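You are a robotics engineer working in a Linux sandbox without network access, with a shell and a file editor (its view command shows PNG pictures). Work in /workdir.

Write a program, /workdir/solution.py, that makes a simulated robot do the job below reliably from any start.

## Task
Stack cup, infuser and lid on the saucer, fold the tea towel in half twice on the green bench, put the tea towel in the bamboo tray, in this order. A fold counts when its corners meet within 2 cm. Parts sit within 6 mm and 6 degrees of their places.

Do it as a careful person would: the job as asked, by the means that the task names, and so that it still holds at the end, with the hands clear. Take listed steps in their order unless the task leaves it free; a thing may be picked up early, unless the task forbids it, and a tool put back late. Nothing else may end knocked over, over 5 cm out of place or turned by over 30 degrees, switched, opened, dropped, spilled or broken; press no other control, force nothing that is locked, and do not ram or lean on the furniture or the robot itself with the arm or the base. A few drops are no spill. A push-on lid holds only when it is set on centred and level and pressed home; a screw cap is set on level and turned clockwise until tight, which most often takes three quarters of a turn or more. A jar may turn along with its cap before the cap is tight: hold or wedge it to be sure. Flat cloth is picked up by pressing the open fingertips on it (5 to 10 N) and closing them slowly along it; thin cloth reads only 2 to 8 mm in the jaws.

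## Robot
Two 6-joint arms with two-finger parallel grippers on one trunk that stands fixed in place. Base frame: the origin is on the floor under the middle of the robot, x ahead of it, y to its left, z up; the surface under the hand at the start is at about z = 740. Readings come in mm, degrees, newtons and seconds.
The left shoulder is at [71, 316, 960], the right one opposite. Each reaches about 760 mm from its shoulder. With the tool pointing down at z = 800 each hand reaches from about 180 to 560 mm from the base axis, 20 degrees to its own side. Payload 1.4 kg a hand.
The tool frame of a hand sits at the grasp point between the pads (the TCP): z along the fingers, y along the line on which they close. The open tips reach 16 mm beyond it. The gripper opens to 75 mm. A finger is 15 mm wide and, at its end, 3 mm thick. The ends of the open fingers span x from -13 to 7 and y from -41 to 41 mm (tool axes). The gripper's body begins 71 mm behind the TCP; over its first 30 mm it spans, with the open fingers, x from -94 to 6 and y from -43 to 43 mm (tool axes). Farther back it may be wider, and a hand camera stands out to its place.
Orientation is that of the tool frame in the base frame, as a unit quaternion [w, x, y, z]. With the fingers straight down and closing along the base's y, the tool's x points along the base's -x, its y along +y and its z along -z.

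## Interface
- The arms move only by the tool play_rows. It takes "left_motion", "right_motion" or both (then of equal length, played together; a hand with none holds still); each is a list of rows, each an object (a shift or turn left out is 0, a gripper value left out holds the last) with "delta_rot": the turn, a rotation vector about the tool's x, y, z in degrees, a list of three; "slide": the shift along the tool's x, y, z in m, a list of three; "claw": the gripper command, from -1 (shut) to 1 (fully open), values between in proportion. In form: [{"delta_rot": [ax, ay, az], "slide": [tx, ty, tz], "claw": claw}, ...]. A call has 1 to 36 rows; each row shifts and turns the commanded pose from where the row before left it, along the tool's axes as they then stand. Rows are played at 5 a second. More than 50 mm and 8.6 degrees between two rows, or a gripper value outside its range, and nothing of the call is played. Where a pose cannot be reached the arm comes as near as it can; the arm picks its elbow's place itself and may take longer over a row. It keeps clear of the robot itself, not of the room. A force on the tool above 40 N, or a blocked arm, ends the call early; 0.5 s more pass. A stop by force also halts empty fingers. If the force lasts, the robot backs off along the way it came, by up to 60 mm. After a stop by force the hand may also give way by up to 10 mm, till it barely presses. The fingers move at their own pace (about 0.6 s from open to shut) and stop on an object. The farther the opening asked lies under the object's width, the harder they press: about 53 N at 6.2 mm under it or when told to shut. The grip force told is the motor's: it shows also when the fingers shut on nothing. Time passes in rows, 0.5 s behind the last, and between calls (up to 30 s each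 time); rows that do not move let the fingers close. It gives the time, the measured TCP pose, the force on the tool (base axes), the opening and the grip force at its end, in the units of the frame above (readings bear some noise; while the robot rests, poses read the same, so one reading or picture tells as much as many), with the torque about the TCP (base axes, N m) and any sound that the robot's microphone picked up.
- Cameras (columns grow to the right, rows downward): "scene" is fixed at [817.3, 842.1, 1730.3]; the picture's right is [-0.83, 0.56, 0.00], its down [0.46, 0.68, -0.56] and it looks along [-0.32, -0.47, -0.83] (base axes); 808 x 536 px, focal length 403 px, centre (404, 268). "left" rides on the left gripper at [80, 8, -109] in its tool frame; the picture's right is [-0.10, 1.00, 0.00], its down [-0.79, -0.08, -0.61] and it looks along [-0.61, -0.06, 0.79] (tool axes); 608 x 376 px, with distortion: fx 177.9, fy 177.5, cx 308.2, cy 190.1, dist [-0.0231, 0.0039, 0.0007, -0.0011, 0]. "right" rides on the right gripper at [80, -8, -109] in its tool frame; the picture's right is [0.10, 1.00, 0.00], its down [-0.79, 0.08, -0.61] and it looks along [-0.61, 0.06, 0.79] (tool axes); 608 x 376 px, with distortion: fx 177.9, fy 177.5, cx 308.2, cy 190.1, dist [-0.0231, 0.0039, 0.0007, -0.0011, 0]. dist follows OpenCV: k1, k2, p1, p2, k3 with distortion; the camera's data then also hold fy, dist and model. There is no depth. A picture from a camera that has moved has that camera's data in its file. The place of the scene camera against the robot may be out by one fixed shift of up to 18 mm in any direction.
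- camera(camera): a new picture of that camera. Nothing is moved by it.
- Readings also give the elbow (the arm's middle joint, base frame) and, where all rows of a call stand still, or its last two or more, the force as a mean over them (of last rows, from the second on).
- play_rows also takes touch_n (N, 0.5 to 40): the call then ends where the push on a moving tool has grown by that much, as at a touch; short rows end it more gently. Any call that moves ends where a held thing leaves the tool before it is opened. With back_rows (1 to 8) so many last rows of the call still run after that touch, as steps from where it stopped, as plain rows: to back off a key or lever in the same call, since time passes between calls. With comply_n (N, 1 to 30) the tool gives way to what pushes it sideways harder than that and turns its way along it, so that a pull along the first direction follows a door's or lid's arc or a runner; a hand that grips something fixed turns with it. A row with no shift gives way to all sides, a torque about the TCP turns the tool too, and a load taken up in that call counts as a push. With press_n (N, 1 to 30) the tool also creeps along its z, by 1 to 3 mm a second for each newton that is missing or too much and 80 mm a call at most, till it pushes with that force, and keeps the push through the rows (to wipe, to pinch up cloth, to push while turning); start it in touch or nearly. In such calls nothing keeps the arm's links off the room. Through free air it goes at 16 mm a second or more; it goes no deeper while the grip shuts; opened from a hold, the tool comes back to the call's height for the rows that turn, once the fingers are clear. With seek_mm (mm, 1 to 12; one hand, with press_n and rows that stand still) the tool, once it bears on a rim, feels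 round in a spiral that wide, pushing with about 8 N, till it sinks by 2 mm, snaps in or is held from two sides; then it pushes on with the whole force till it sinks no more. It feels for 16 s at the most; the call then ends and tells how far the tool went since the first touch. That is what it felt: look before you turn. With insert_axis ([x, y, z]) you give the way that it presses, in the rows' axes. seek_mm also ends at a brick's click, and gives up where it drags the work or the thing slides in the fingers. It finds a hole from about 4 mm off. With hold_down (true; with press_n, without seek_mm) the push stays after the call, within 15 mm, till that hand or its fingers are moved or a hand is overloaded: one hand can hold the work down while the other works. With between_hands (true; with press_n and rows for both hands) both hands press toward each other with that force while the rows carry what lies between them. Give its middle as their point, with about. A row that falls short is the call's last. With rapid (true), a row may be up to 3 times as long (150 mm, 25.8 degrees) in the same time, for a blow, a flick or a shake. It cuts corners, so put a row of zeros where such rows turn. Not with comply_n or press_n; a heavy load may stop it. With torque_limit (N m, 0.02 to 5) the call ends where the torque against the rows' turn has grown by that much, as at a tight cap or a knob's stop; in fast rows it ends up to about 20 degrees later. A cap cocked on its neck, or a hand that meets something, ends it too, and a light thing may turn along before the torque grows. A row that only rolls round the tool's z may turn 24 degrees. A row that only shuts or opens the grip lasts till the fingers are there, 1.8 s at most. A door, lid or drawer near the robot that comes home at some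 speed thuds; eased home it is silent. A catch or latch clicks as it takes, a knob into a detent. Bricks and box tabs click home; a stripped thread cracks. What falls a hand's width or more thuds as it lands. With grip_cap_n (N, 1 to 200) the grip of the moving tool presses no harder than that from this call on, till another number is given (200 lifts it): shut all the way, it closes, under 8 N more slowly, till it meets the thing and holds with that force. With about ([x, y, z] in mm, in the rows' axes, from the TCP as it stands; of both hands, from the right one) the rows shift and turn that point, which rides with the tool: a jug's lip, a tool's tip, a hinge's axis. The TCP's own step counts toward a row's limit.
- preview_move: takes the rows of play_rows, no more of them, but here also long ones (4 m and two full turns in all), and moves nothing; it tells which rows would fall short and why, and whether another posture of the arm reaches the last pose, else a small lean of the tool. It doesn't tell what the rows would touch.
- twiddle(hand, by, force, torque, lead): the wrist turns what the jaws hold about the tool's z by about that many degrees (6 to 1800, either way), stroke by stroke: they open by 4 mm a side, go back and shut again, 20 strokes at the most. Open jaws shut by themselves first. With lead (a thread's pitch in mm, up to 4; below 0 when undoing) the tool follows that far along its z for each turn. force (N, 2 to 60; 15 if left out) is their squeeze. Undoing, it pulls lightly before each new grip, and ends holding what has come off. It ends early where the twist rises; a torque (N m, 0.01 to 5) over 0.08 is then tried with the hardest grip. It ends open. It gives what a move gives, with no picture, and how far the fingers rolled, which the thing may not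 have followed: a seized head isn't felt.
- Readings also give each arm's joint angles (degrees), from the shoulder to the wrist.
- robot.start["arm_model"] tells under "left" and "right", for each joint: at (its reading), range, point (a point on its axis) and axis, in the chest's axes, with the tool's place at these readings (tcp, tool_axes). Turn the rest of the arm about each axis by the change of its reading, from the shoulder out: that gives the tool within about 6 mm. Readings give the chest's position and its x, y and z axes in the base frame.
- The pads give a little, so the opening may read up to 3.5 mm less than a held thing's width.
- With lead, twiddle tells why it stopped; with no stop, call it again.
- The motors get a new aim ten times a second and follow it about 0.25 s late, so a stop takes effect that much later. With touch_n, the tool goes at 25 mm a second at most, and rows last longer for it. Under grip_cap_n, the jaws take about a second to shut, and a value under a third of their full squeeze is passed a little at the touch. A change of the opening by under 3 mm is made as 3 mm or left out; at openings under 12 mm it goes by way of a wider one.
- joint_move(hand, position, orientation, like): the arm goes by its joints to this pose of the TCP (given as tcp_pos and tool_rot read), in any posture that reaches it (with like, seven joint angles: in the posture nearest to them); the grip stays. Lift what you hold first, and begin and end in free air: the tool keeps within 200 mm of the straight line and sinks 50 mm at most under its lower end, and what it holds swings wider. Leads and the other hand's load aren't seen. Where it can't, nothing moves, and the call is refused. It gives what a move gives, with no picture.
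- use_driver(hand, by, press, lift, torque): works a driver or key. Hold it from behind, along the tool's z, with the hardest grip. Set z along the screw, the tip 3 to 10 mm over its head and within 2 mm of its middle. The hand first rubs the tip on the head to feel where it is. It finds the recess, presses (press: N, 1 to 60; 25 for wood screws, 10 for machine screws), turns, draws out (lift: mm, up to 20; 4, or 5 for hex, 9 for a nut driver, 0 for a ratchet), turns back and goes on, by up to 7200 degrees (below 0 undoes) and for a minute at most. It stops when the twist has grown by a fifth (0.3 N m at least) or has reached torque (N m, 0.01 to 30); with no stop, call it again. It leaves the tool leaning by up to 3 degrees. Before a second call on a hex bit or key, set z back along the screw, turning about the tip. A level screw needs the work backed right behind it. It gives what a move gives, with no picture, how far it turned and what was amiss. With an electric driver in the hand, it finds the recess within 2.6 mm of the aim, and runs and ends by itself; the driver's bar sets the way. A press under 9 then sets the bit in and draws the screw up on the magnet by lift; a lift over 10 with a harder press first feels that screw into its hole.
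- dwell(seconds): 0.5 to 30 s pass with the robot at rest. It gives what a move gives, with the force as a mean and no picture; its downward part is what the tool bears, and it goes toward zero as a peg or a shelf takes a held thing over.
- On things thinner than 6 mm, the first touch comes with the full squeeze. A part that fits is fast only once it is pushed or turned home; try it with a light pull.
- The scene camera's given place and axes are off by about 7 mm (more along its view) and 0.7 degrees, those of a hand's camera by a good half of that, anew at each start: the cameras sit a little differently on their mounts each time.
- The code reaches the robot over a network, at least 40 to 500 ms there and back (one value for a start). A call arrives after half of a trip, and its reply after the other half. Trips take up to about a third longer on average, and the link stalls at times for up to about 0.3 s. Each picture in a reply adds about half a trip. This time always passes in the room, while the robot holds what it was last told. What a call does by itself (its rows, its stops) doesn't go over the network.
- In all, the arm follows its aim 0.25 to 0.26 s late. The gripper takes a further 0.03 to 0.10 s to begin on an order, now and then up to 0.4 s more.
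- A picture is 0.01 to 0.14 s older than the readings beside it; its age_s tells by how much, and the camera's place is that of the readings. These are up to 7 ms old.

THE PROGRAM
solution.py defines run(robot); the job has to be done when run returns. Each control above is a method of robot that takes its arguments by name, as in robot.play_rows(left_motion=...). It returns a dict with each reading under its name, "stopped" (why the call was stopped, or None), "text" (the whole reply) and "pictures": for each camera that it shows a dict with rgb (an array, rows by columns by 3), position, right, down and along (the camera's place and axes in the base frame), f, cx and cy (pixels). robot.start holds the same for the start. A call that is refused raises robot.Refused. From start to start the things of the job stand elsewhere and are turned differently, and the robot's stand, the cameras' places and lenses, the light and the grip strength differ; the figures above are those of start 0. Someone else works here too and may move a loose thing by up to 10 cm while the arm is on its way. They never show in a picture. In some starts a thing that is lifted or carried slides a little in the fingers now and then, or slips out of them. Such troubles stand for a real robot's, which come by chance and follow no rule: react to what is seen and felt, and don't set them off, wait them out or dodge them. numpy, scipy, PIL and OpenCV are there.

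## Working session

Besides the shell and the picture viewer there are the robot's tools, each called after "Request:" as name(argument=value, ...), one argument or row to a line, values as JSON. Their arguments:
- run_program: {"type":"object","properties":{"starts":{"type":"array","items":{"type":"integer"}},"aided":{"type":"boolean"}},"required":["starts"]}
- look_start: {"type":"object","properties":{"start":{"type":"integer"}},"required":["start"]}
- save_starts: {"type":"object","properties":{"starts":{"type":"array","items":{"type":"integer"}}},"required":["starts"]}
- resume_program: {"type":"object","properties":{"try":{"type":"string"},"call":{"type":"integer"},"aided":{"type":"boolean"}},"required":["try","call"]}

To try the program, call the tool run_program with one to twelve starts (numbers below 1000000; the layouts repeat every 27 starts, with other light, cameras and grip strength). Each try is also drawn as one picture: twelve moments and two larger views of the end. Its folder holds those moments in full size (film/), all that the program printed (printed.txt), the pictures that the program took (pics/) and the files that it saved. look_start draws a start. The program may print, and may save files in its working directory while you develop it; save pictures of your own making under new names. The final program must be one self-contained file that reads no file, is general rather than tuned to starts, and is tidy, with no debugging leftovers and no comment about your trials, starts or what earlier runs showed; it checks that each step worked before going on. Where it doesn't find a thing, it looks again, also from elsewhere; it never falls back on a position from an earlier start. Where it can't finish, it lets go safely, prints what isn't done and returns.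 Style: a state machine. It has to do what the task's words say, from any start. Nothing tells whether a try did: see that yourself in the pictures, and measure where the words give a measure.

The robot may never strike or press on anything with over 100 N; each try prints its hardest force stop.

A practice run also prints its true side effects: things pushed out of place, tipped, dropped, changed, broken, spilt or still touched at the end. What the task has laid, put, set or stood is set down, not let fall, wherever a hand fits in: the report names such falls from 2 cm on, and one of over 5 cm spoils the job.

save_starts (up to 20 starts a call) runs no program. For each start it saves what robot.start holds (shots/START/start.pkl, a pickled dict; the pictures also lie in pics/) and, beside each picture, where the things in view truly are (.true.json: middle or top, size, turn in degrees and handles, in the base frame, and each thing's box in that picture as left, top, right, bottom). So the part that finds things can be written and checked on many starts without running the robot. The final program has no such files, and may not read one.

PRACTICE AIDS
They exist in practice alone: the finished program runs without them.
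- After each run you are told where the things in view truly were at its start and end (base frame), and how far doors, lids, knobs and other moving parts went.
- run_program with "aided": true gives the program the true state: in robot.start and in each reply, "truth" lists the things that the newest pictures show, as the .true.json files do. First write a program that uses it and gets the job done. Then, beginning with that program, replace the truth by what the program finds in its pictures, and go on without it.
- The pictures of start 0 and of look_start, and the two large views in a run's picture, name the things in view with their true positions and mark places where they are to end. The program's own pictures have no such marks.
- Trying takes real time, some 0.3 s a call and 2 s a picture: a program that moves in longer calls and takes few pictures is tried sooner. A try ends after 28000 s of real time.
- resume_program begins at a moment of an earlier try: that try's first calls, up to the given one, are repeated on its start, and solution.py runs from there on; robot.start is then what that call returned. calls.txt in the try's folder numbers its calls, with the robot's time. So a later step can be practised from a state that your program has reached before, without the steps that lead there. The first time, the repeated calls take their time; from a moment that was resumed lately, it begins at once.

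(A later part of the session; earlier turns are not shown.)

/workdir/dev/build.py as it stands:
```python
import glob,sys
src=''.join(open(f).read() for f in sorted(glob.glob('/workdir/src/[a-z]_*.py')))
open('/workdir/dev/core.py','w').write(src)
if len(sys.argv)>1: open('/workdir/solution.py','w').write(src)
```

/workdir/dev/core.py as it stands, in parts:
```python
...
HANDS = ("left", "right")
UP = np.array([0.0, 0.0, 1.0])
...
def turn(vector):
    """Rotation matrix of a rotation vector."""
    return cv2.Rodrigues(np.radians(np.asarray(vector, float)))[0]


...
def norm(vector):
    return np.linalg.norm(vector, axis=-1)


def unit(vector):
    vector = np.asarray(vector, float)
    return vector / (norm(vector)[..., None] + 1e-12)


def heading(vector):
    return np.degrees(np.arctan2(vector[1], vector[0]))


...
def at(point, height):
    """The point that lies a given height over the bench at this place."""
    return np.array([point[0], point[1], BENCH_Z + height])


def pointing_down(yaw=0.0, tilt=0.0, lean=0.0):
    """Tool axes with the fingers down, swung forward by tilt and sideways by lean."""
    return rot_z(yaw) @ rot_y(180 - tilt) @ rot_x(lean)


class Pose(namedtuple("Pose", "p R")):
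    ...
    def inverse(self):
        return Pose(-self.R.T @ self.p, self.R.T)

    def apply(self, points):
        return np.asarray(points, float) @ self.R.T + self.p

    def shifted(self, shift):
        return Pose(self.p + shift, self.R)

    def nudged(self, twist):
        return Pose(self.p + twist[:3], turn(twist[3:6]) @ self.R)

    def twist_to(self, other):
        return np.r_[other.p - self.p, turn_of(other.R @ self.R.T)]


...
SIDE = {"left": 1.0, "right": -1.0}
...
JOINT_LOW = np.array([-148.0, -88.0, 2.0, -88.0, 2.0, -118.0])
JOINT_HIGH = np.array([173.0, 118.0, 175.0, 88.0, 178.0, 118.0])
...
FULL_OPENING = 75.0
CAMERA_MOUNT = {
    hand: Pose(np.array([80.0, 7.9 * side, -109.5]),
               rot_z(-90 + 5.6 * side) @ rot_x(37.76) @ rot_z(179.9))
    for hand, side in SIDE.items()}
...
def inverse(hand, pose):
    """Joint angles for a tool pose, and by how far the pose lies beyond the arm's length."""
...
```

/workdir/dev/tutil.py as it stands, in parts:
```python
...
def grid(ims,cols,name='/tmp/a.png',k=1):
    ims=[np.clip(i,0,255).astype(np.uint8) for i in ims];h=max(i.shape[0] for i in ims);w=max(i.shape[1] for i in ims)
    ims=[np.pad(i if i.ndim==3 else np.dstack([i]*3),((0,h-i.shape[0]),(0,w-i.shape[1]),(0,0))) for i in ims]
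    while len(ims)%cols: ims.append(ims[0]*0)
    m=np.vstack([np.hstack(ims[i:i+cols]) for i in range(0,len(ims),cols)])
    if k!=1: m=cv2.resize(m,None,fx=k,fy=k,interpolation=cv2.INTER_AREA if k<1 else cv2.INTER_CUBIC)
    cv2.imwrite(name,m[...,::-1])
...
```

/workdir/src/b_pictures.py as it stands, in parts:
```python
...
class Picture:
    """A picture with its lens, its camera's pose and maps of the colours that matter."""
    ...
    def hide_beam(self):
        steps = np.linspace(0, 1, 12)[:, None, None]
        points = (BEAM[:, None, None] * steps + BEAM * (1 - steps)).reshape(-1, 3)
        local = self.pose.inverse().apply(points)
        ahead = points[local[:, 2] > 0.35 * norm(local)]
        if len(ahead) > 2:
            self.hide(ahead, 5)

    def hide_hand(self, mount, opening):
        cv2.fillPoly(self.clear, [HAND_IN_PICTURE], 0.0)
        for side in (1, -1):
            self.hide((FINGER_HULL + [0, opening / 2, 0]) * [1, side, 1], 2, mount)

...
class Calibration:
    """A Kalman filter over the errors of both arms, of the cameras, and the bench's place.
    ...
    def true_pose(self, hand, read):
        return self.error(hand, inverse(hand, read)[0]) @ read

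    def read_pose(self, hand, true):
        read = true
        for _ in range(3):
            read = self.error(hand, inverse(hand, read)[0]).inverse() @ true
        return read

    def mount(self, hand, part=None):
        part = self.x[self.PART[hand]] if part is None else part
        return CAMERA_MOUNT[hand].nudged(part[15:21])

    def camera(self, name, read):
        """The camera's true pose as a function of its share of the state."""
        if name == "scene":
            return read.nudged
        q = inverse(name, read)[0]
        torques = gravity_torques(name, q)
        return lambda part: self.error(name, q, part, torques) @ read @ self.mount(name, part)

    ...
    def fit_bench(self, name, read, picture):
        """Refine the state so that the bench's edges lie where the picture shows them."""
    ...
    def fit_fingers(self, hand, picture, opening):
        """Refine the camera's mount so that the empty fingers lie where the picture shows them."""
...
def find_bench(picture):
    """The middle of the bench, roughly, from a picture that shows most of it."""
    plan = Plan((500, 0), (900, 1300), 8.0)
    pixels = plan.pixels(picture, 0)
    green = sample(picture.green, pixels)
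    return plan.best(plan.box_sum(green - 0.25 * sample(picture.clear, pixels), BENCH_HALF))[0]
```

```bash
cd /workdir; cat > src/c_body.py <<'E'


# ---------------------------------------------------------------------------- moving and looking

ROW_TIME = 0.2
ROWS_PER_CALL = 36


def claw(opening):
    return float(np.clip(2 * opening / FULL_OPENING - 1, -1, 1))


def camera_pose(data):
    u, _, v = np.linalg.svd(np.c_[data["right"], data["down"], data["along"]])
    return Pose(np.array(data["position"], float), u @ v)


class Body:
    """Both arms and all cameras, spoken to in the corrected frame."""

    def __init__(self, robot):
        self.robot, self.state = robot, robot.start
        self.chroma = {}
        pictures = robot.start["pictures"]
        scene = Picture(pictures["scene"], camera_pose(pictures["scene"]))
        scene.hide_beam()
        self.calibration = Calibration(find_bench(scene))
        for name in ("scene",) + HANDS:
            self.develop(name, pictures[name])

    def call(self, control, **arguments):
        self.state = getattr(self.robot, control)(**arguments)
        return self.state["stopped"]

    def read(self, hand):
        w, x, y, z = self.state[hand + "_tool_rot"]
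        return Pose(np.array(self.state[hand + "_tcp_pos"], float),
                    Rotation.from_quat([x, y, z, w]).as_matrix())

    def pose(self, hand):
        return self.calibration.true_pose(hand, self.read(hand))

    def opening(self, hand):
        return self.state[hand + "_width"]

    def look(self, name):
        return self.develop(name, self.robot.camera(camera=name)["pictures"][name])

    def develop(self, name, data):
        """Make a Picture of a camera's data, and learn from it where that camera is."""
        calibration, read = self.calibration, camera_pose(data)
        if name != "scene":
            read = Pose(self.read(name).p, read.R @ CAMERA_MOUNT[name].R.T)
        pose = calibration.camera(name, read)(calibration.x[calibration.PART[name]])
        picture = Picture(data, pose, self.chroma.get(name))
        self.chroma[name] = picture.bench_chroma
        if name != "scene":
            if self.opening(name) > FULL_OPENING - 2 and not calibration.knows_mount(name):
                calibration.fit_fingers(name, picture, self.opening(name))
            picture.hide_hand(calibration.mount(name), self.opening(name))
        picture.hide_beam()
        calibration.fit_bench(name, read, picture)
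        return picture

    def play(self, rows, **options):
        """Play rows of equal length for one hand or both. Returns why they stopped early."""
        for first in range(0, len(next(iter(rows.values()))), ROWS_PER_CALL):
            motions = {hand + "_motion": some[first:first + ROWS_PER_CALL]
                       for hand, some in rows.items()}
            stopped = self.call("play_rows", **motions, **options)
            if stopped:
                return stopped
        return None

    def move(self, paths, speed=200.0, spin=40.0, opening=None, **options):
        """Lead the hands through their waypoints, in step with each other."""
        reads = [[self.read(hand)] + [self.calibration.read_pose(hand, pose) for pose in path]
                 for hand, path in paths.items()]
        rows = {hand: [] for hand in paths}
        grip = {} if opening is None else {"claw": claw(opening)}
        for starts, ends in zip(zip(*reads), list(zip(*reads))[1:]):
            twists = np.array([a.twist_to(b) for a, b in zip(starts, ends)])
            seconds = max(norm(twists[:, :3]).max() / speed, norm(twists[:, 3:]).max() / spin)
            count = max(1, int(np.ceil(seconds / ROW_TIME)))
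            for hand, start, step in zip(paths, starts, twists / count):
                for k in range(count):
                    axes = start.nudged(k * step).R
                    rows[hand].append({"slide": (step[:3] @ axes / 1000).tolist(),
                                       "delta_rot": (step[3:] @ axes).tolist(), **grip})
        return self.play(rows, **options)

    def settle(self, goals, tolerance=1.5, tries=3):
        """Work off what sag and friction have left between the hands and their goals."""
        for _ in range(tries):
            off = {hand: [goal] for hand, goal in goals.items()
                   if norm(self.pose(hand).p - goal.p) > tolerance}
            if not off or self.move(off, speed=60.0):
                return

    def grip(self, hands, opening, rows=1, **options):
        """Open or shut the fingers, evenly over a number of rows."""
        return self.play({hand: [{"claw": claw(width)} for width in
                                 np.linspace(self.opening(hand), opening, rows + 1)[1:]]
                          for hand in hands}, **options)
E
python3 - <<'E'
s=open('/workdir/src/b_pictures.py').read()
s=s.replace('''    def camera(self, name, read):
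        """The camera's true''','''    def knows_mount(self, hand):
        index = self.PART[hand][15:18]
        return self.P[index, index].sum() < 0.5

    def camera(self, name, read):
        """The camera's true''')
open('/workdir/src/b_pictures.py','w').write(s)
E
python3 dev/build.py
cat > dev/rec.py <<'E'
"""Recorder proxy for experiments."""
import pickle,time,numpy as np
class Rec:
    def __init__(s,robot):
        s.r=robot;s.start=robot.start;s.Refused=robot.Refused;s.log=[];s.pics=[];s.last=robot.start;s.tag='';s.truth=robot.start.get('truth');s.t0=time.time();s.body=None
    def __getattr__(s,name):
        f=getattr(s.r,name)
        def g(**k):
            r=f(**k)
            if 'truth' in r: s.truth=r['truth']
            if 't' in r: s.last=r
            s.log.append((name,k,{a:b for a,b in r.items() if a!='pictures'},s.tag))
            if name=='camera':
                c=k['camera'];p=dict(r['pictures'][c]);p.update(cam=c,tag=s.tag,call=len(s.log),truth=r.get('truth'),state={a:b for a,b in s.last.items() if a not in('pictures','truth')})
                if s.body is not None: p['x']=s.body.calibration.x.copy();p['P']=s.body.calibration.P.copy();p['chroma']=dict(s.body.chroma)
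                s.pics.append(p)
            return r
        return g
    def things(s):
        t=s.truth;t=t['things'] if isinstance(t,dict) and 'things' in t else t
        return {x['name']:x for x in t}
    def show(s,tag,*hands):
        r=s.last;o=f"[{len(s.log)}] {tag} t={r['t']} real={time.time()-s.t0:.0f}"
        for h in hands: o+=f" | {h[0]} {s.body.pose(h).p.round(1)} F={r[h+'_wrist_force']} w={r[h+'_width']} g={r[h+'_grasp_force']}"
        print(o,r['stopped'] or '')
    def save(s): pickle.dump({'log':s.log,'pics':s.pics,'start':s.start},open('data.pkl','wb'))
E
cat > solution.py <<'E'
import sys;sys.path.insert(0,'/workdir/dev')
from core import *
from rec import Rec
np.set_printoptions(precision=1,suppress=True,linewidth=200)
def ok(h,p,m=3):
    q,o=inverse(h,p);return o<-2 and (q>JOINT_LOW+m).all() and (q<JOINT_HIGH-m).all()
def tiltfor(h,p,yaw,lo=0):
    for t in range(lo,66,2):
        if ok(h,Pose(p,pointing_down(yaw,t))): return t
def run(robot):
    r=Rec(robot);b=Body(r);r.body=b
    def towel(tag):
        r.tag=tag;b.look('scene');t=r.things().get('tea towel');print(tag,t and (t['own_corners'],t['top_z'],t['lies_open']));return t and np.array(t['own_corners'])
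    try:
        C=towel('start');c=C.mean(0)
        for x,z,tl,yw in((300,950,5,0),(420,930,15,-30),(450,900,15,10)):
            g={h:[Pose(np.array([x,c[1]+230*SIDE[h],z]),pointing_down(yw*SIDE[h],tl))] for h in HANDS}
            b.move(g);r.show('view',*HANDS)
            for h in HANDS: b.look(h)
        print(b.calibration.x)
        far={'right':C[1],'left':C[2]};near={'right':C[0],'left':C[3]}
        ex=unit(C[1]+C[2]-C[0]-C[3]);ex[2]=0;ey=np.cross(UP,ex);yaw=heading(ex)
        W=40
        G={};
        for h in HANDS:
            p=at(far[h]-12*ex-SIDE[h]*(W/2+5)*ey,16)
            t=tiltfor(h,p+[10,0,0],yaw,10);R=pointing_down(yaw,t);G[h]=Pose(at(p,1)-16*R[:,2],R);print(h,t,G[h].p)
        up=lambda d:{h:G[h].shifted(d*UP) for h in HANDS}
        b.move({h:[up(70)[h]] for h in HANDS},opening=W);r.tag='above'
        for h in HANDS: b.look(h)
        b.move({h:[up(12)[h]] for h in HANDS},speed=100);b.settle(up(12));r.show('low',*HANDS)
        for h in HANDS:
            b.move({h:[G[h].shifted(-15*UP)]},speed=20,touch_n=5);r.show('touch',h);print(r.last['text'][:300])
        for h in HANDS:
            b.play({h:[{}]*8},press_n=7);r.show('press',h);b.look(h)
            b.grip([h],0,12,press_n=7);r.show('pinch',h);b.look(h)
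        print(r.last['text'])
        towel('pinched')
        P={h:b.pose(h) for h in HANDS}
        b.move({h:[P[h].shifted(40*UP-25*ex)] for h in HANDS},speed=60);r.show('lift',*HANDS)
        towel('lift')
        for h in HANDS: b.look(h)
        L=norm(C[1]-C[0])-24
        b.move({h:[P[h].shifted(120*UP-L/2*ex)] for h in HANDS},speed=80);r.show('top',*HANDS)
        towel('top')
        for h in HANDS: b.look(h)
        b.move({h:[P[h].shifted(25*UP-(L-10)*ex),P[h].shifted(12*UP-L*ex)] for h in HANDS},speed=80);r.show('down',*HANDS)
        b.settle({h:P[h].shifted(10*UP-L*ex) for h in HANDS});r.show('down',*HANDS)
        towel('down')
        for h in HANDS: b.look(h)
        b.grip(HANDS,W,5);towel('open')
        for h in HANDS: b.look(h)
        b.move({h:[b.pose(h).shifted(70*UP)] for h in HANDS},speed=80);r.show('up',*HANDS)
        towel('up')
        for h in HANDS: b.look(h)
    finally: r.save()
E
```

```text
(no output)
```

Request:
run_program(
  starts=[0,16],
  aided=true,
)

```text
start 0: the program ran to its end; ended at 60 s after 49 calls; force stops 0; side effects: none; picture: runs/005_start0/film.png
truly, at the start (base frame, mm): saucer middle [477.0, 398.0, 748.0], turned -87.0 degrees; infuser cup middle [308.0, 425.0, 776.0], turned 109.0 degrees; steel infuser middle [432.0, 558.0, 769.0], turned 110.0 degrees; cup lid middle [693.0, 327.0, 755.0], turned -67.0 degrees; tea towel middle [421.0, 46.0, 741.0], its own corners [[256.0, -173.0, 741.0], [566.0, -190.0, 741.0], [589.0, 267.0, 741.0], [275.0, 281.0, 743.0]], 99% lying open; green bench top [595.0, 50.0, 740.0], turned -90.0 degrees; linen tray top [445.0, -320.0, 745.0], turned -90.0 degrees; bamboo tray middle [445.0, -320.0, 755.0], turned -90.0 degrees
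truly, at the end (base frame, mm): saucer middle [477.0, 398.0, 748.0], turned -87.0 degrees; infuser cup middle [308.0, 425.0, 776.0], turned 109.0 degrees; steel infuser middle [432.0, 558.0, 769.0], turned 110.0 degrees; cup lid middle [693.0, 327.0, 755.0], turned -67.0 degrees; tea towel middle [420.0, 60.0, 742.0], its own corners [[264.0, -167.0, 741.0], [582.0, -155.0, 741.0], [515.0, 283.0, 741.0], [282.0, 291.0, 743.0]], 90% lying open; green bench top [595.0, 50.0, 740.0], turned -90.0 degrees; linen tray top [445.0, -320.0, 745.0], turned -90.0 degrees; bamboo tray middle [445.0, -320.0, 755.0], turned -90.0 degrees
ch t=36.5 real=90 | r [ 555.7 -158.   760.7] F=[4.0, 1.1, 3.0] w=19.0 g=2.3 stopped in row 6 (right hand): the held thing left the tool; the commanded pose is now the measured one
t: 36.5
left_tcp_pos: [573.8, 241.4, 760.2]
left_tool_rot: [0.102, 0.013, 0.994, -0.027]
left_wrist_force: [1.4, -0.7, 2.5]
left_mean force: [1.06, -0.2, 2.23]
left_moment: [0.03, 0.01, -0.01]
left_width: 6.5
left_grasp_force: 0.0
left_joint angles: [5.5, 67.8, 0.0, 48.6, 51.6, 87.9, 4.2]
left_elbow: [323.0, 275.1, 1060.1]
right_tcp_pos: [551.0, -161.4, 758.0]
right_tool_rot: [0.077, 0.02, 0.997, 0.024]
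right_wrist_force: [4.0, 1.1, 3.0]
right_mean force: [-0.55, -0.16, 8.51]
right_moment: [0.08, 0.01, 0.02]
right_width: 19.0
right_grasp_force: 2.3
right_joint angles: [14.2, 69.1, 0.0, 46.7, 55.0, 89.7, 16.5]
right_elbow: [318.1, -234.0, 1054.0]
right joints allow a turn about the tool's z of: [100.0, -140.0]
chest position: [0.0, 0.1, 959.9]
chest axes: [[1.0, 0.0, 0.0001], [0.0, 1.0, 0.0], [-0.0001, 0.0, 1.0]]
stopped in row 6 (right hand): the held thing left the tool; the commanded pose is now the measured one
pinched ([[261.0, -166.0, 741.0], [575.0, -172.0, 741.0], [593.0, 243.0, 743.0], [282.0, 291.0, 743.0]], 755.0, 0.98)
[29] lift t=39.4 real=103 | l [550.3 244.5 799. ] F=[6.0, -0.1, 0.2] w=6.8 g=0.2 | r [ 529.8 -159.1  796.8] F=[-0.1, -0.7, -1.0] w=18.5 g=0.1 
lift ([[261.0, -166.0, 741.0], [576.0, -175.0, 741.0], [569.0, 246.0, 784.0], [282.0, 291.0, 743.0]], 790.0, 0.97)
[33] top t=44.0 real=118 | l [436.3 250.1 881.1] F=[4.7, 0.6, 0.0] w=6.8 g=0.0 | r [ 412.6 -148.2  881. ] F=[2.3, 0.1, -0.4] w=18.5 g=0.1 
top ([[264.0, -167.0, 741.0], [582.0, -155.0, 741.0], [515.0, 283.0, 741.0], [282.0, 291.0, 743.0]], 767.0, 0.9)
[37] down t=49.3 real=127 | l [287.7 256.3 770.1] F=[0.0, 0.2, 1.0] w=6.8 g=0.0 | r [ 268.4 -143.5  772.5] F=[0.2, 0.4, 1.2] w=18.5 g=0.1 
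[38] down t=50.3 real=128 | l [292.  256.3 770.5] F=[-2.0, 0.6, 1.4] w=6.8 g=0.2 | r [ 269.  -144.4  770.4] F=[-0.9, -0.7, 0.3] w=18.5 g=0.1 
down ([[264.0, -167.0, 741.0], [582.0, -155.0, 741.0], [515.0, 283.0, 741.0], [282.0, 291.0, 743.0]], 767.0, 0.9)
open ([[264.0, -167.0, 741.0], [582.0, -155.0, 741.0], [515.0, 283.0, 741.0], [282.0, 291.0, 743.0]], 767.0, 0.9)
[46] up t=57.8 real=140 | l [293.8 255.2 838.9] F=[-0.3, -0.2, -2.5] w=39.8 g=0.0 | r [ 272.5 -144.4  838.9] F=[-0.2, 0.1, -1.3] w=39.5 g=0.0 
up ([[264.0, -167.0, 741.0], [582.0, -155.0, 741.0], [515.0, 283.0, 741.0], [282.0, 291.0, 743.0]], 767.0, 0.9)

start 16: the program ran to its end; ended at 60 s after 48 calls; force stops 0; side effects: none; picture: runs/005_start16/film.png
truly, at the start (base frame, mm): saucer middle [516.0, 313.0, 748.0], turned -82.0 degrees; infuser cup middle [318.0, 414.0, 776.0], turned 137.0 degrees; steel infuser middle [720.0, 327.0, 769.0], turned -131.0 degrees; cup lid middle [512.0, 450.0, 755.0], turned -92.0 degrees; tea towel middle [507.0, -9.0, 741.0], its own corners [[359.0, -240.0, 741.0], [670.0, -233.0, 741.0], [657.0, 224.0, 741.0], [343.0, 214.0, 743.0]], 99% lying open; green bench top [595.0, 0.0, 740.0], turned -90.0 degrees; linen tray top [445.0, -370.0, 745.0], turned -90.0 degrees; bamboo tray middle [445.0, -370.0, 755.0], turned -90.0 degrees
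truly, at the end (base frame, mm): saucer middle [516.0, 313.0, 748.0], turned -82.0 degrees; infuser cup middle [318.0, 414.0, 776.0], turned 137.0 degrees; steel infuser middle [720.0, 327.0, 769.0], turned -131.0 degrees; cup lid middle [512.0, 450.0, 755.0], turned -92.0 degrees; tea towel middle [421.0, -4.0, 743.0], its own corners [[379.0, -233.0, 741.0], [408.0, -231.0, 744.0], [390.0, 212.0, 744.0], [362.0, 223.0, 743.0]], 45% lying open; green bench top [595.0, 0.0, 740.0], turned -90.0 degrees; linen tray top [445.0, -370.0, 745.0], turned -90.0 degrees; bamboo tray middle [445.0, -370.0, 755.0], turned -90.0 degrees
] w=40.0 g=0.0 
[21] pinch t=26.1 real=55 | l [659.2 196.7 758.7] F=[-6.2, 1.1, 7.3] w=2.2 g=49.7 
[23] press t=29.0 real=68 | r [ 663.5 -207.4  758.2] F=[-5.8, -0.3, 7.4] w=40.0 g=0.1 
[25] pinch t=34.3 real=92 | r [ 672.8 -203.7  759. ] F=[-5.7, -0.6, 7.9] w=1.9 g=49.9 
t: 34.3
left_tcp_pos: [657.9, 197.1, 757.2]
left_tool_rot: [0.272, -0.016, 0.962, 0.018]
left_wrist_force: [-3.3, 0.0, 8.3]
left_mean force: [-4.05, 0.5, 8.3]
left_moment: [-0.06, 0.03, 0.0]
left_width: 2.2
left_grasp_force: 50.3
left_joint angles: [11.2, 73.9, 0.0, 40.8, 34.6, 98.2, 10.8]
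left_elbow: [328.0, 247.1, 1033.0]
right_tcp_pos: [675.2, -203.2, 759.1]
right_tool_rot: [0.294, -0.024, 0.955, 0.032]
right_wrist_force: [-5.7, -0.6, 7.9]
right_mean force: [-3.84, 0.05, 8.73]
right_moment: [0.0, -0.05, -0.01]
right_width: 1.9
right_grasp_force: 49.9
right_joint angles: [8.7, 75.0, 0.0, 39.4, 31.1, 90.6, 5.7]
right_elbow: [332.1, -258.0, 1027.9]
right joints allow a turn about the tool's z of: [110.0, -120.0]
chest position: [-0.1, 0.1, 959.9]
chest axes: [[1.0, 0.0, 0.0004], [0.0, 1.0, 0.0], [-0.0004, 0.0, 1.0]]
pinched ([[382.0, -235.0, 741.0], [689.0, -206.0, 741.0], [678.0, 200.0, 745.0], [369.0, 222.0, 743.0]], 758.0, 0.98)
[28] lift t=37.0 real=106 | l [628.8 195.1 787.5] F=[7.6, -2.6, -1.7] w=2.2 g=49.9 | r [ 636.2 -204.2  784.5] F=[4.9, 2.3, 0.2] w=1.9 g=49.8 
lift ([[380.0, -235.0, 741.0], [644.0, -210.0, 754.0], [644.0, 198.0, 769.0], [369.0, 222.0, 743.0]], 782.0, 0.88)
[32] top t=41.3 real=125 | l [515.7 189.6 879.2] F=[2.4, -1.0, -0.1] w=2.2 g=50.1 | r [ 530.7 -207.1  880.3] F=[4.6, 1.8, -0.1] w=1.9 g=49.9 
top ([[380.0, -235.0, 741.0], [541.0, -214.0, 852.0], [535.0, 192.0, 865.0], [368.0, 222.0, 743.0]], 877.0, 0.54)
[36] down t=46.3 real=141 | l [373.9 190.5 774.4] F=[1.0, -0.8, 2.2] w=2.2 g=49.7 | r [ 387.  -209.   773.1] F=[-1.2, 0.2, 2.1] w=1.9 g=50.1 
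[37] down t=47.4 real=146 | l [372.1 189.1 769. ] F=[-3.1, 0.4, 1.4] w=2.2 g=49.6 | r [ 386.3 -210.1  768.7] F=[-1.4, 0.8, 2.2] w=1.9 g=50.4 
down ([[379.0, -233.0, 741.0], [398.0, -219.0, 746.0], [391.0, 190.0, 756.0], [362.0, 223.0, 743.0]], 768.0, 0.45)
open ([[379.0, -233.0, 741.0], [408.0, -231.0, 744.0], [390.0, 212.0, 744.0], [362.0, 223.0, 743.0]], 756.0, 0.45)
[45] up t=58.8 real=190 | l [370.5 192.6 838. ] F=[0.9, -0.5, -2.2] w=40.3 g=0.0 | r [ 384.3 -215.4  838.2] F=[1.4, 0.6, -2.2] w=39.4 g=0.0 
up ([[379.0, -233.0, 741.0], [408.0, -231.0, 744.0], [390.0, 212.0, 744.0], [362.0, 223.0, 743.0]], 756.0, 0.45)
```

View /workdir/runs/005_start16/film.png

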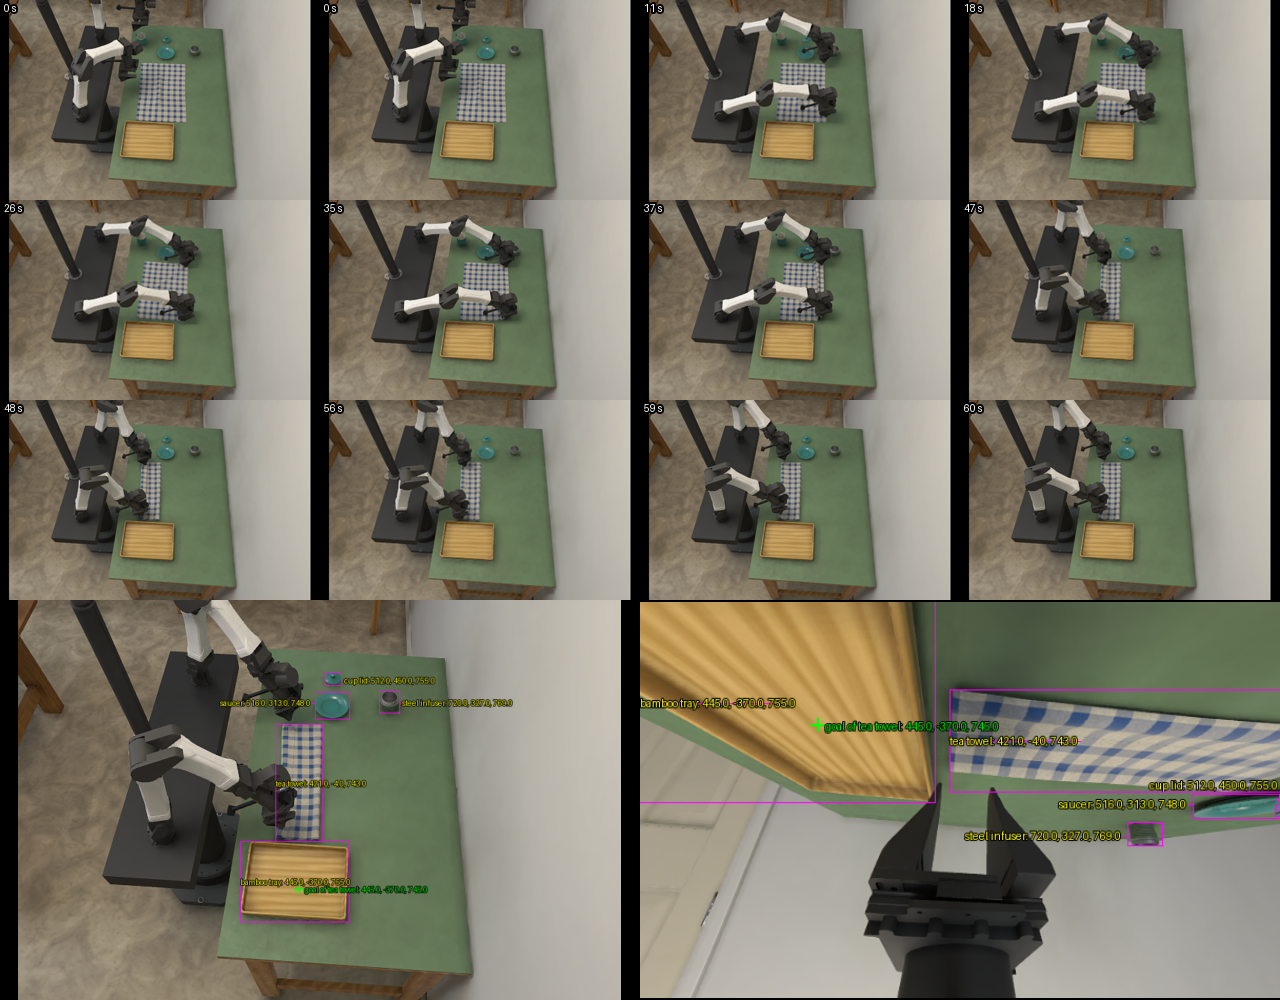

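```bash
cd /workdir; head -c 3500 runs/005_start0/printed.txt; echo ------; head -c 3000 runs/005_start16/printed.txt; cat > /tmp/v.py <<'E'
import sys;sys.path.insert(0,'/workdir/dev')
from tutil import *
d=pickle.load(open(f'/workdir/runs/{sys.argv[1]}/data.pkl','rb'))
cam=sys.argv[2];sel=eval(sys.argv[3]) if len(sys.argv)>3 else slice(None)
P=[p for p in d['pics'] if p['cam'] in cam.split(',')]
P=P[sel] if isinstance(sel,slice) else [P[i] for i in sel]
ims=[]
for p in P:
    im=np.array(p['rgb']).astype(np.uint8).copy()
    if p['cam']!='scene':
        im=np.ascontiguousarray(im[::-1,::-1]);
        if len(sys.argv)>5: im=cv2.resize(im[70:330,154:454],None,fx=2,fy=2,interpolation=cv2.INTER_CUBIC)
    cv2.putText(im,f"{p['cam'][0]} {p['tag']} #{p['call']}",(5,18),0,.6,(255,255,0),2);ims.append(im)
grid(ims,int(sys.argv[4]) if len(sys.argv)>4 else 3)
E
python3 /tmp/v.py 005_start16 left 'slice(3,None)' 3 z
```

```text
start ([[256.0, -173.0, 741.0], [566.0, -190.0, 741.0], [589.0, 267.0, 741.0], [275.0, 281.0, 743.0]], 752.0, 0.99)
[2] view t=3.2 real=5 | l [299.9 275.3 951.5] F=[-0.6, 0.5, 0.1] w=74.9 g=0.0 | r [ 297.4 -182.5  949.8] F=[2.5, 0.7, 1.0] w=74.9 g=0.0 
[5] view t=6.3 real=10 | l [419.1 278.1 929.2] F=[-3.8, 0.5, -1.0] w=74.9 g=0.1 | r [ 420.3 -184.9  929.3] F=[-3.2, -0.6, -0.1] w=74.9 g=0.0 
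[8] view t=9.6 real=15 | l [450.  274.6 899.4] F=[-4.8, -0.3, -0.3] w=74.9 g=0.0 | r [ 453.1 -182.2  901.9] F=[0.8, -0.1, 0.2] w=74.9 g=0.0 
[  0.4   0.6   0.2   0.6   2.1  -1.    0.1   0.    0.3   0.6   7.2  -3.9   0.9   0.2  -1.3   2.2  -2.4  -2.4   0.4   0.4   0.    0.4  -0.    0.1  -1.1   1.7   0.6   0.    0.    0.4   0.6   0.    3.3
   0.    0.2  -0.9   2.3   1.5   0.2   0.1   0.2  -0.1  -4.9   1.2 -20.   -0.6   0.4  -0.2 598.7  50.3   0. ]
left 10 [573.  242.8 756.8]
right 10 [ 552.5 -164.3  756.8]
[17] low t=18.8 real=30 | l [574.3 242.6 770.1] F=[6.7, -0.5, -1.9] w=40.0 g=0.2 | r [ 553.1 -163.6  767.9] F=[0.4, 0.0, -1.2] w=40.0 g=0.1 
[18] touch t=20.6 real=34 | l [573.3 243.3 760.4] F=[2.7, -0.6, -0.2] w=40.0 g=0.1 stopped in row 5 (left hand): the force on the tool changed by as much as was asked; the commanded pose now lies on the row's line, as far along as the tool got
t: 20.6
left_tcp_pos: [570.2, 241.4, 760.4]
left_tool_rot: [0.097, 0.013, 0.995, -0.026]
left_wrist_force: [2.7, -0.6, -0.2]
left_moment: [0.0, 0.01, 0.02]
left_width: 40.0
left_grasp_force: 0.1
left_joint angles: [5.5, 67.3, 0.0, 49.6, 51.7, 87.9, 4.2]
left_elbow: [322.0, 275.1, 1061.9]
right_tcp_p
[19] touch t=22.4 real=38 | r [ 552.6 -163.5  760.8] F=[-0.9, -0.7, 2.1] w=40.0 g=0.1 stopped in row 5 (right hand): the force on the tool changed by as much as was asked; the commanded pose now lies on the row's line, as far along as the tool got
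t: 22.4
left_tcp_pos: [571.9, 241.7, 761.9]
left_tool_rot: [0.099, 0.013, 0.995, -0.026]
left_wrist_force: [-4.8, 0.9, 1.2]
left_moment: [0.01, -0.02, -0.01]
left_width: 40.0
left_grasp_force: 0.0
left_joint angles: [5.5, 67.4, 0.0, 49.1, 51.9, 87.9, 4.2]
left_elbow: [322.0, 275.1, 1061.9]
right_tcp
[20] press t=24.9 real=45 | l [575.1 243.1 758.1] F=[-5.1, 0.8, 7.7] w=40.0 g=0.1 
[22] pinch t=30.3 real=62 | l [577.5 242.5 761. ] F=[-6.9, 0.8, 0.8] w=7.3 g=0.0 stopped in row 10 (left hand): the held thing left the tool; the commanded pose is now the measured one
[24] press t=33.4 real=77 | r [ 553.2 -163.   758.9] F=[-4.6, -2.0, 9.1] w=39.8 g=0.2 
[26] pinch t=36.5 real=90 | r [ 555.7 -158.   760.7] F=[4.0, 1.1, 3.0] w=19.0 g=2.3 stopped in row 6 (right hand): the held thing left the tool; the commanded pose is now the measured one
t: 36.5
left_tcp_pos: [573.8, 241.4, 760.2]
left_tool_rot: [0.102, 0.013, 0.994, -0.027]
left_wrist_force: [1.4, -0.7, 2.5]
left_mean force: [1.06, -0.2, 2.23]
left_moment: [0.03, 0.01, -0.01]
left_width: 6.5
left_grasp_force: 0.0
left_joint angles: [5.5, 67.8, 0.0, 48.6, 51.6, 87.9, 4.2]
left_elbow: [323.0, 275.1, 1060.1]
right_tcp_pos: [551.0, -161.4, 758.0]
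right_tool_rot: [0.077, 0.02, 0.997, 0.024]
right_wrist_force: [4.0, 1.1, 3.0]
right_mean force: [-0.55, -0.16, 8.51]
right_moment: [0.08, 0.01, 0.02]
right_width: 19.0
right_grasp_force: 2.3
right_joint angles: [14.2, 69.1, 0.0, 46.7, 55.0, 89.7, 16.5]
right_elbow: [318.1, -234.0, 1054.0]
right joints allow a turn about the tool's z of: [100.0, -140.0]
chest position: [0.0, 0.1, 959.9]
chest axes: [[1.0, 0.0, 0.0001], [0.0, 1.0, 0.0], [-0.0001, 0.0,------
start ([[359.0, -240.0, 741.0], [670.0, -233.0, 741.0], [657.0, 224.0, 741.0], [343.0, 214.0, 743.0]], 752.0, 0.99)
[2] view t=2.5 real=4 | l [299.4 220.5 951.9] F=[2.3, 0.1, 1.0] w=75.0 g=0.0 | r [ 299.1 -239.   948.8] F=[2.7, 0.0, 0.7] w=75.0 g=0.1 
[5] view t=5.3 real=9 | l [419.1 223.4 929. ] F=[-3.1, 1.2, -1.4] w=75.0 g=0.2 | r [ 420.4 -237.7  932.8] F=[-3.6, 0.0, -1.0] w=75.0 g=0.1 
[8] view t=8.2 real=14 | l [450.7 220.  900. ] F=[-3.9, 1.1, -1.4] w=75.0 g=0.1 | r [ 449.8 -237.5  900.7] F=[-3.6, -0.1, 0.0] w=75.0 g=0.1 
[ -0.1   0.1   0.4  -0.7  -2.4   0.3   0.1   0.    0.4   0.5   2.5   4.5   1.2   0.2  -1.   -0.5  -3.6   7.3   0.1  -0.3   0.2   0.5   0.    0.3   0.7   2.8   1.    0.    0.    0.4   0.5   2.5   2.7
   0.    0.1  -0.9   7.7  -1.7  -3.2  -0.1   0.3  -0.   -5.7  -9.3  -4.2  -0.5  -0.6   0.2 594.5  -3.4  -0.5]
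left 28 [638.2 198.5 755.1]
right 30 [ 649.3 -208.6  754.9]
[16] low t=16.2 real=26 | l [638.4 197.6 767.5] F=[7.1, -2.3, -1.5] w=40.0 g=0.1 | r [ 650.6 -208.7  766.6] F=[-6.0, -0.4, 1.5] w=40.0 g=0.1 
[17] touch t=18.0 real=30 | l [640.2 197.8 760.6] F=[-1.3, 0.8, 0.7] w=40.0 g=0.0 stopped in row 5 (left hand): the force on the tool changed by as much as was asked; the commanded pose now lies on the row's line, as far along as the tool got
t: 18.0
left_tcp_pos: [638.9, 198.7, 759.9]
left_tool_rot: [0.25, -0.014, 0.968, 0.02]
left_wrist_force: [-1.3, 0.8, 0.7]
left_moment: [-0.01, -0.02, 0.03]
left_width: 40.0
left_grasp_force: 0.0
left_joint angles: [11.4, 69.9, 0.0, 47.3, 34.8, 98.0, 11.0]
left_elbow: [322.8, 246.9, 1051.1]
right_tcp
[18] touch t=19.6 real=35 | r [ 650.6 -209.7  760.7] F=[3.7, 1.2, 2.0] w=40.0 g=0.0 stopped in row 4 (right hand): the force on the tool changed by as much as was asked; the commanded pose now lies on the row's line, as far along as the tool got
t: 19.6
left_tcp_pos: [639.1, 198.9, 760.2]
left_tool_rot: [0.25, -0.014, 0.968, 0.02]
left_wrist_force: [-0.2, -0.6, 0.8]
left_moment: [0.05, 0.0, 0.03]
left_width: 40.0
left_grasp_force: 0.0
left_joint angles: [11.4, 69.9, 0.0, 47.3, 34.7, 98.0, 11.0]
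left_elbow: [322.8, 246.9, 1051.1]
right_tcp_p
[19] press t=22.0 real=42 | l [650.9 197.1 758.1] F=[-7.4, 0.9, 7.3] w=40.0 g=0.0 
[21] pinch t=26.1 real=55 | l [659.2 196.7 758.7] F=[-6.2, 1.1, 7.3] w=2.2 g=49.7 
[23] press t=29.0 real=68 | r [ 663.5 -207.4  758.2] F=[-5.8, -0.3, 7.4] w=40.0 g=0.1 
[25] pinch t=34.3 real=92 | r [ 672.8 -203.7  759. ] F=[-5.7, -0.6, 7.9] w=1.9 g=49.9 
t: 34.3
left_tcp_pos: [657.9, 197.1, 757.2]
left_tool_rot: [0.272, -0.016, 0.962, 0.018]
left_wrist_force: [-3.3, 0.0, 8.3]
left_mean force: [-4.05, 0.5, 8.3]
left_moment: [-0.06, 0.03, 0.0]
left_width: 2.2
left_grasp_force: 50.3
left_joint angles: [11.2, 73.9, 0.0, 40.8, 34.6, 98.2, 10.8]
left_elbow: [328.0, 247.1, 1033.0]
right_tcp_pos: [675.2, -203.2, 759.1]
right_tool_rot: [0.294, -0.024, 0.955, 0.032]
right_wrist_force: [-5.7, -0.6, 7.9]
right_mean force: [-3.84, 0.05, 8.73]
right_moment: [0.0, -0.05, -0.01]
right_
```

View /tmp/a.png

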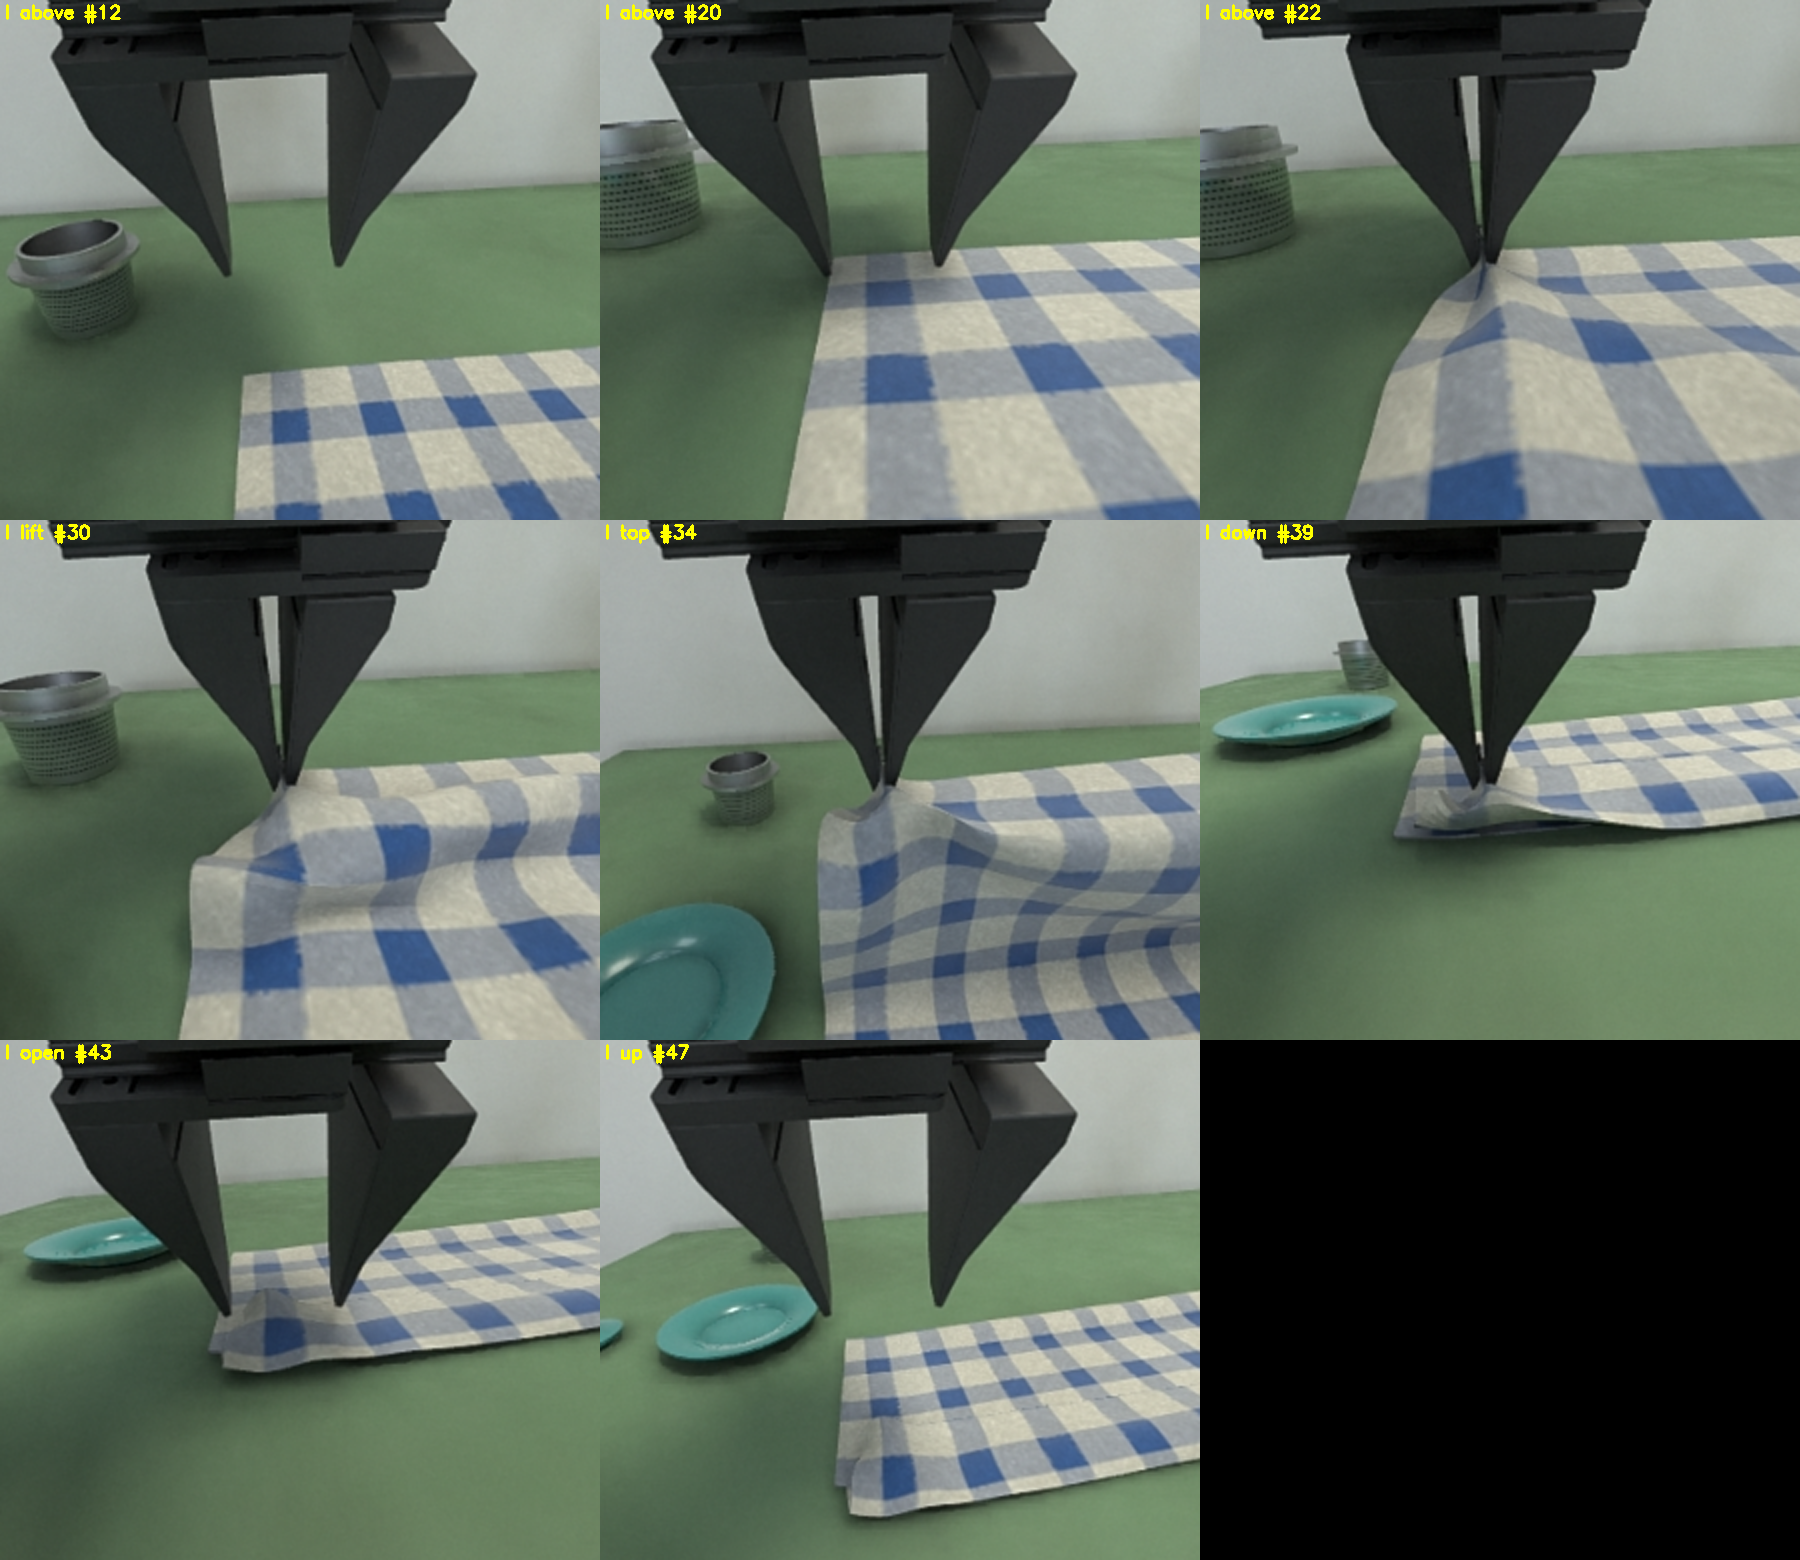

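```bash
cd /workdir; cat > dev/xp.py <<'E'
import sys;sys.path.insert(0,'/workdir/dev')
from core import *
from rec import Rec
import os
np.set_printoptions(precision=1,suppress=True,linewidth=200)
START=int(os.getcwd().split('start')[-1].split('_')[0]) if 'start' in os.getcwd() else -1
def ok(h,p,m=3):
    q,o=inverse(h,p);return o<-2 and (q>JOINT_LOW+m).all() and (q<JOINT_HIGH-m).all()
def tiltfor(h,p,yaw,lo=0,lean=0):
    for t in range(lo,66,2):
        if ok(h,Pose(p,pointing_down(yaw,t,lean))): return t
def tip(p,R,h=0): return Pose(at(p,h)-16*R[:,2],R)
class X:
    def __init__(s,robot):
        s.r=Rec(robot);s.b=Body(s.r);s.r.body=s.b
    def towel(s,tag,*cams):
        r=s.r;r.tag=tag;s.b.look('scene');t=r.things().get('tea towel')
        for h in cams:
            s.b.look(h);t=t or r.things().get('tea towel')
        if not t: print(tag,'no truth');return
        C=np.array(t['own_corners']);print(f'[{len(r.log)}]',tag,C.astype(int).tolist(),t['top_z'],t['lies_open'],'d01,32,03,12',np.array([norm(C[i]-C[j]) for i,j in((0,1),(3,2),(0,3),(1,2))]));return C
    def views(s,c):
        for x,z,tl,yw in((300,950,5,0),(420,930,15,-30)):
            s.b.move({h:[Pose(np.array([x,c[1]+230*SIDE[h],z]),pointing_down(yw*SIDE[h],tl))] for h in HANDS})
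            for h in HANDS: s.b.look(h)
    def pinch(s,G,W,force=7,rows=8,look=True,above=60):
        b,r=s.b,s.r;H=list(G)
        up=lambda d:{h:G[h].shifted(d*UP) for h in H}
        b.move({h:[up(above)[h]] for h in H},opening=W);r.tag='above'
        for h in H: b.look(h)
        b.move({h:[up(10)[h]] for h in H},speed=100);b.settle(up(10),1.0);r.show('low',*H)
        ax={'insert_axis':(-UP@G[H[0]].R).tolist()}
        b.move({h:[up(3)[h]] for h in H},speed=40)
        b.play({h:[{}]*7 for h in H},press_n=force,**ax);r.show('press',*H);r.tag='press'
        if look:
            for h in H: b.look(h)
        for k in range(5):
            st=b.grip(H,0,max(2,int(rows*b.opening(H[0])/W)),press_n=force,**ax);r.show('pinch',*H)
            if not st: break
        r.tag='pinch'
        if look:
            for h in H: b.look(h)
E
cat > solution.py <<'E'
import sys;sys.path.insert(0,'/workdir/dev')
from xp import *
def run(robot):
    x=X(robot);b,r=x.b,x.r
    try:
        C=x.towel('start');c=C.mean(0);x.views(c)
        ex=unit(C[1]+C[2]-C[0]-C[3]);ex[2]=0;ey=np.cross(UP,ex);yaw=heading(ex)
        far={'right':C[1],'left':C[2]};near={'right':C[0],'left':C[3]}
        if START==0:
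            W=30
            G={h:tip((far[h]+near[h])/2-SIDE[h]*40*ey,pointing_down(yaw-90*SIDE[h],0)) for h in HANDS}
            x.pinch(G,W);x.towel('pinched')
            b.move({h:[G[h].shifted(80*UP)] for h in HANDS},speed=80);x.towel('half',*HANDS)
            b.move({h:[G[h].shifted(165*UP)] for h in HANDS},speed=80);r.show('top',*HANDS);x.towel('top',*HANDS)
            b.move({h:[G[h].shifted(135*UP+30*ex),G[h].shifted(60*UP+85*ex)] for h in HANDS},speed=80);x.towel('laying',*HANDS)
            b.move({h:[G[h].shifted(20*UP+115*ex),G[h].shifted(8*UP+120*ex)] for h in HANDS},speed=80);r.show('down',*HANDS);x.towel('down',*HANDS)
        else:
            W=30
            G={h:tip(near[h]+(W/2+1)*ex-SIDE[h]*15*ey,pointing_down(yaw-90*SIDE[h],0)) for h in HANDS}
            x.pinch(G,W);x.towel('pinched')
            L=norm(C[1]-C[0])-W/2
            def at_(h,d,z):
                p=G[h].shifted(d*ex+z*UP)
                for lean in range(0,50,2):
                    q=tip(p.apply([0,0,16]),turn(-lean*ey)@p.R,z)
                    if ok(h,q): return q
            b.move({h:[at_(h,15,40),at_(h,L/2,120)] for h in HANDS},speed=80);r.show('top',*HANDS);x.towel('top',*HANDS)
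            b.move({h:[at_(h,L-45,45),at_(h,L-15,12)] for h in HANDS},speed=80);r.show('down',*HANDS);x.towel('down',*HANDS)
        b.grip(HANDS,W,4);x.towel('open',*HANDS)
        b.move({h:[b.pose(h).shifted(70*UP-30*ex)] for h in HANDS},speed=80);r.show('up',*HANDS)
        x.towel('up',*HANDS)
    finally: r.save()
E
```

```text
(no output)
```

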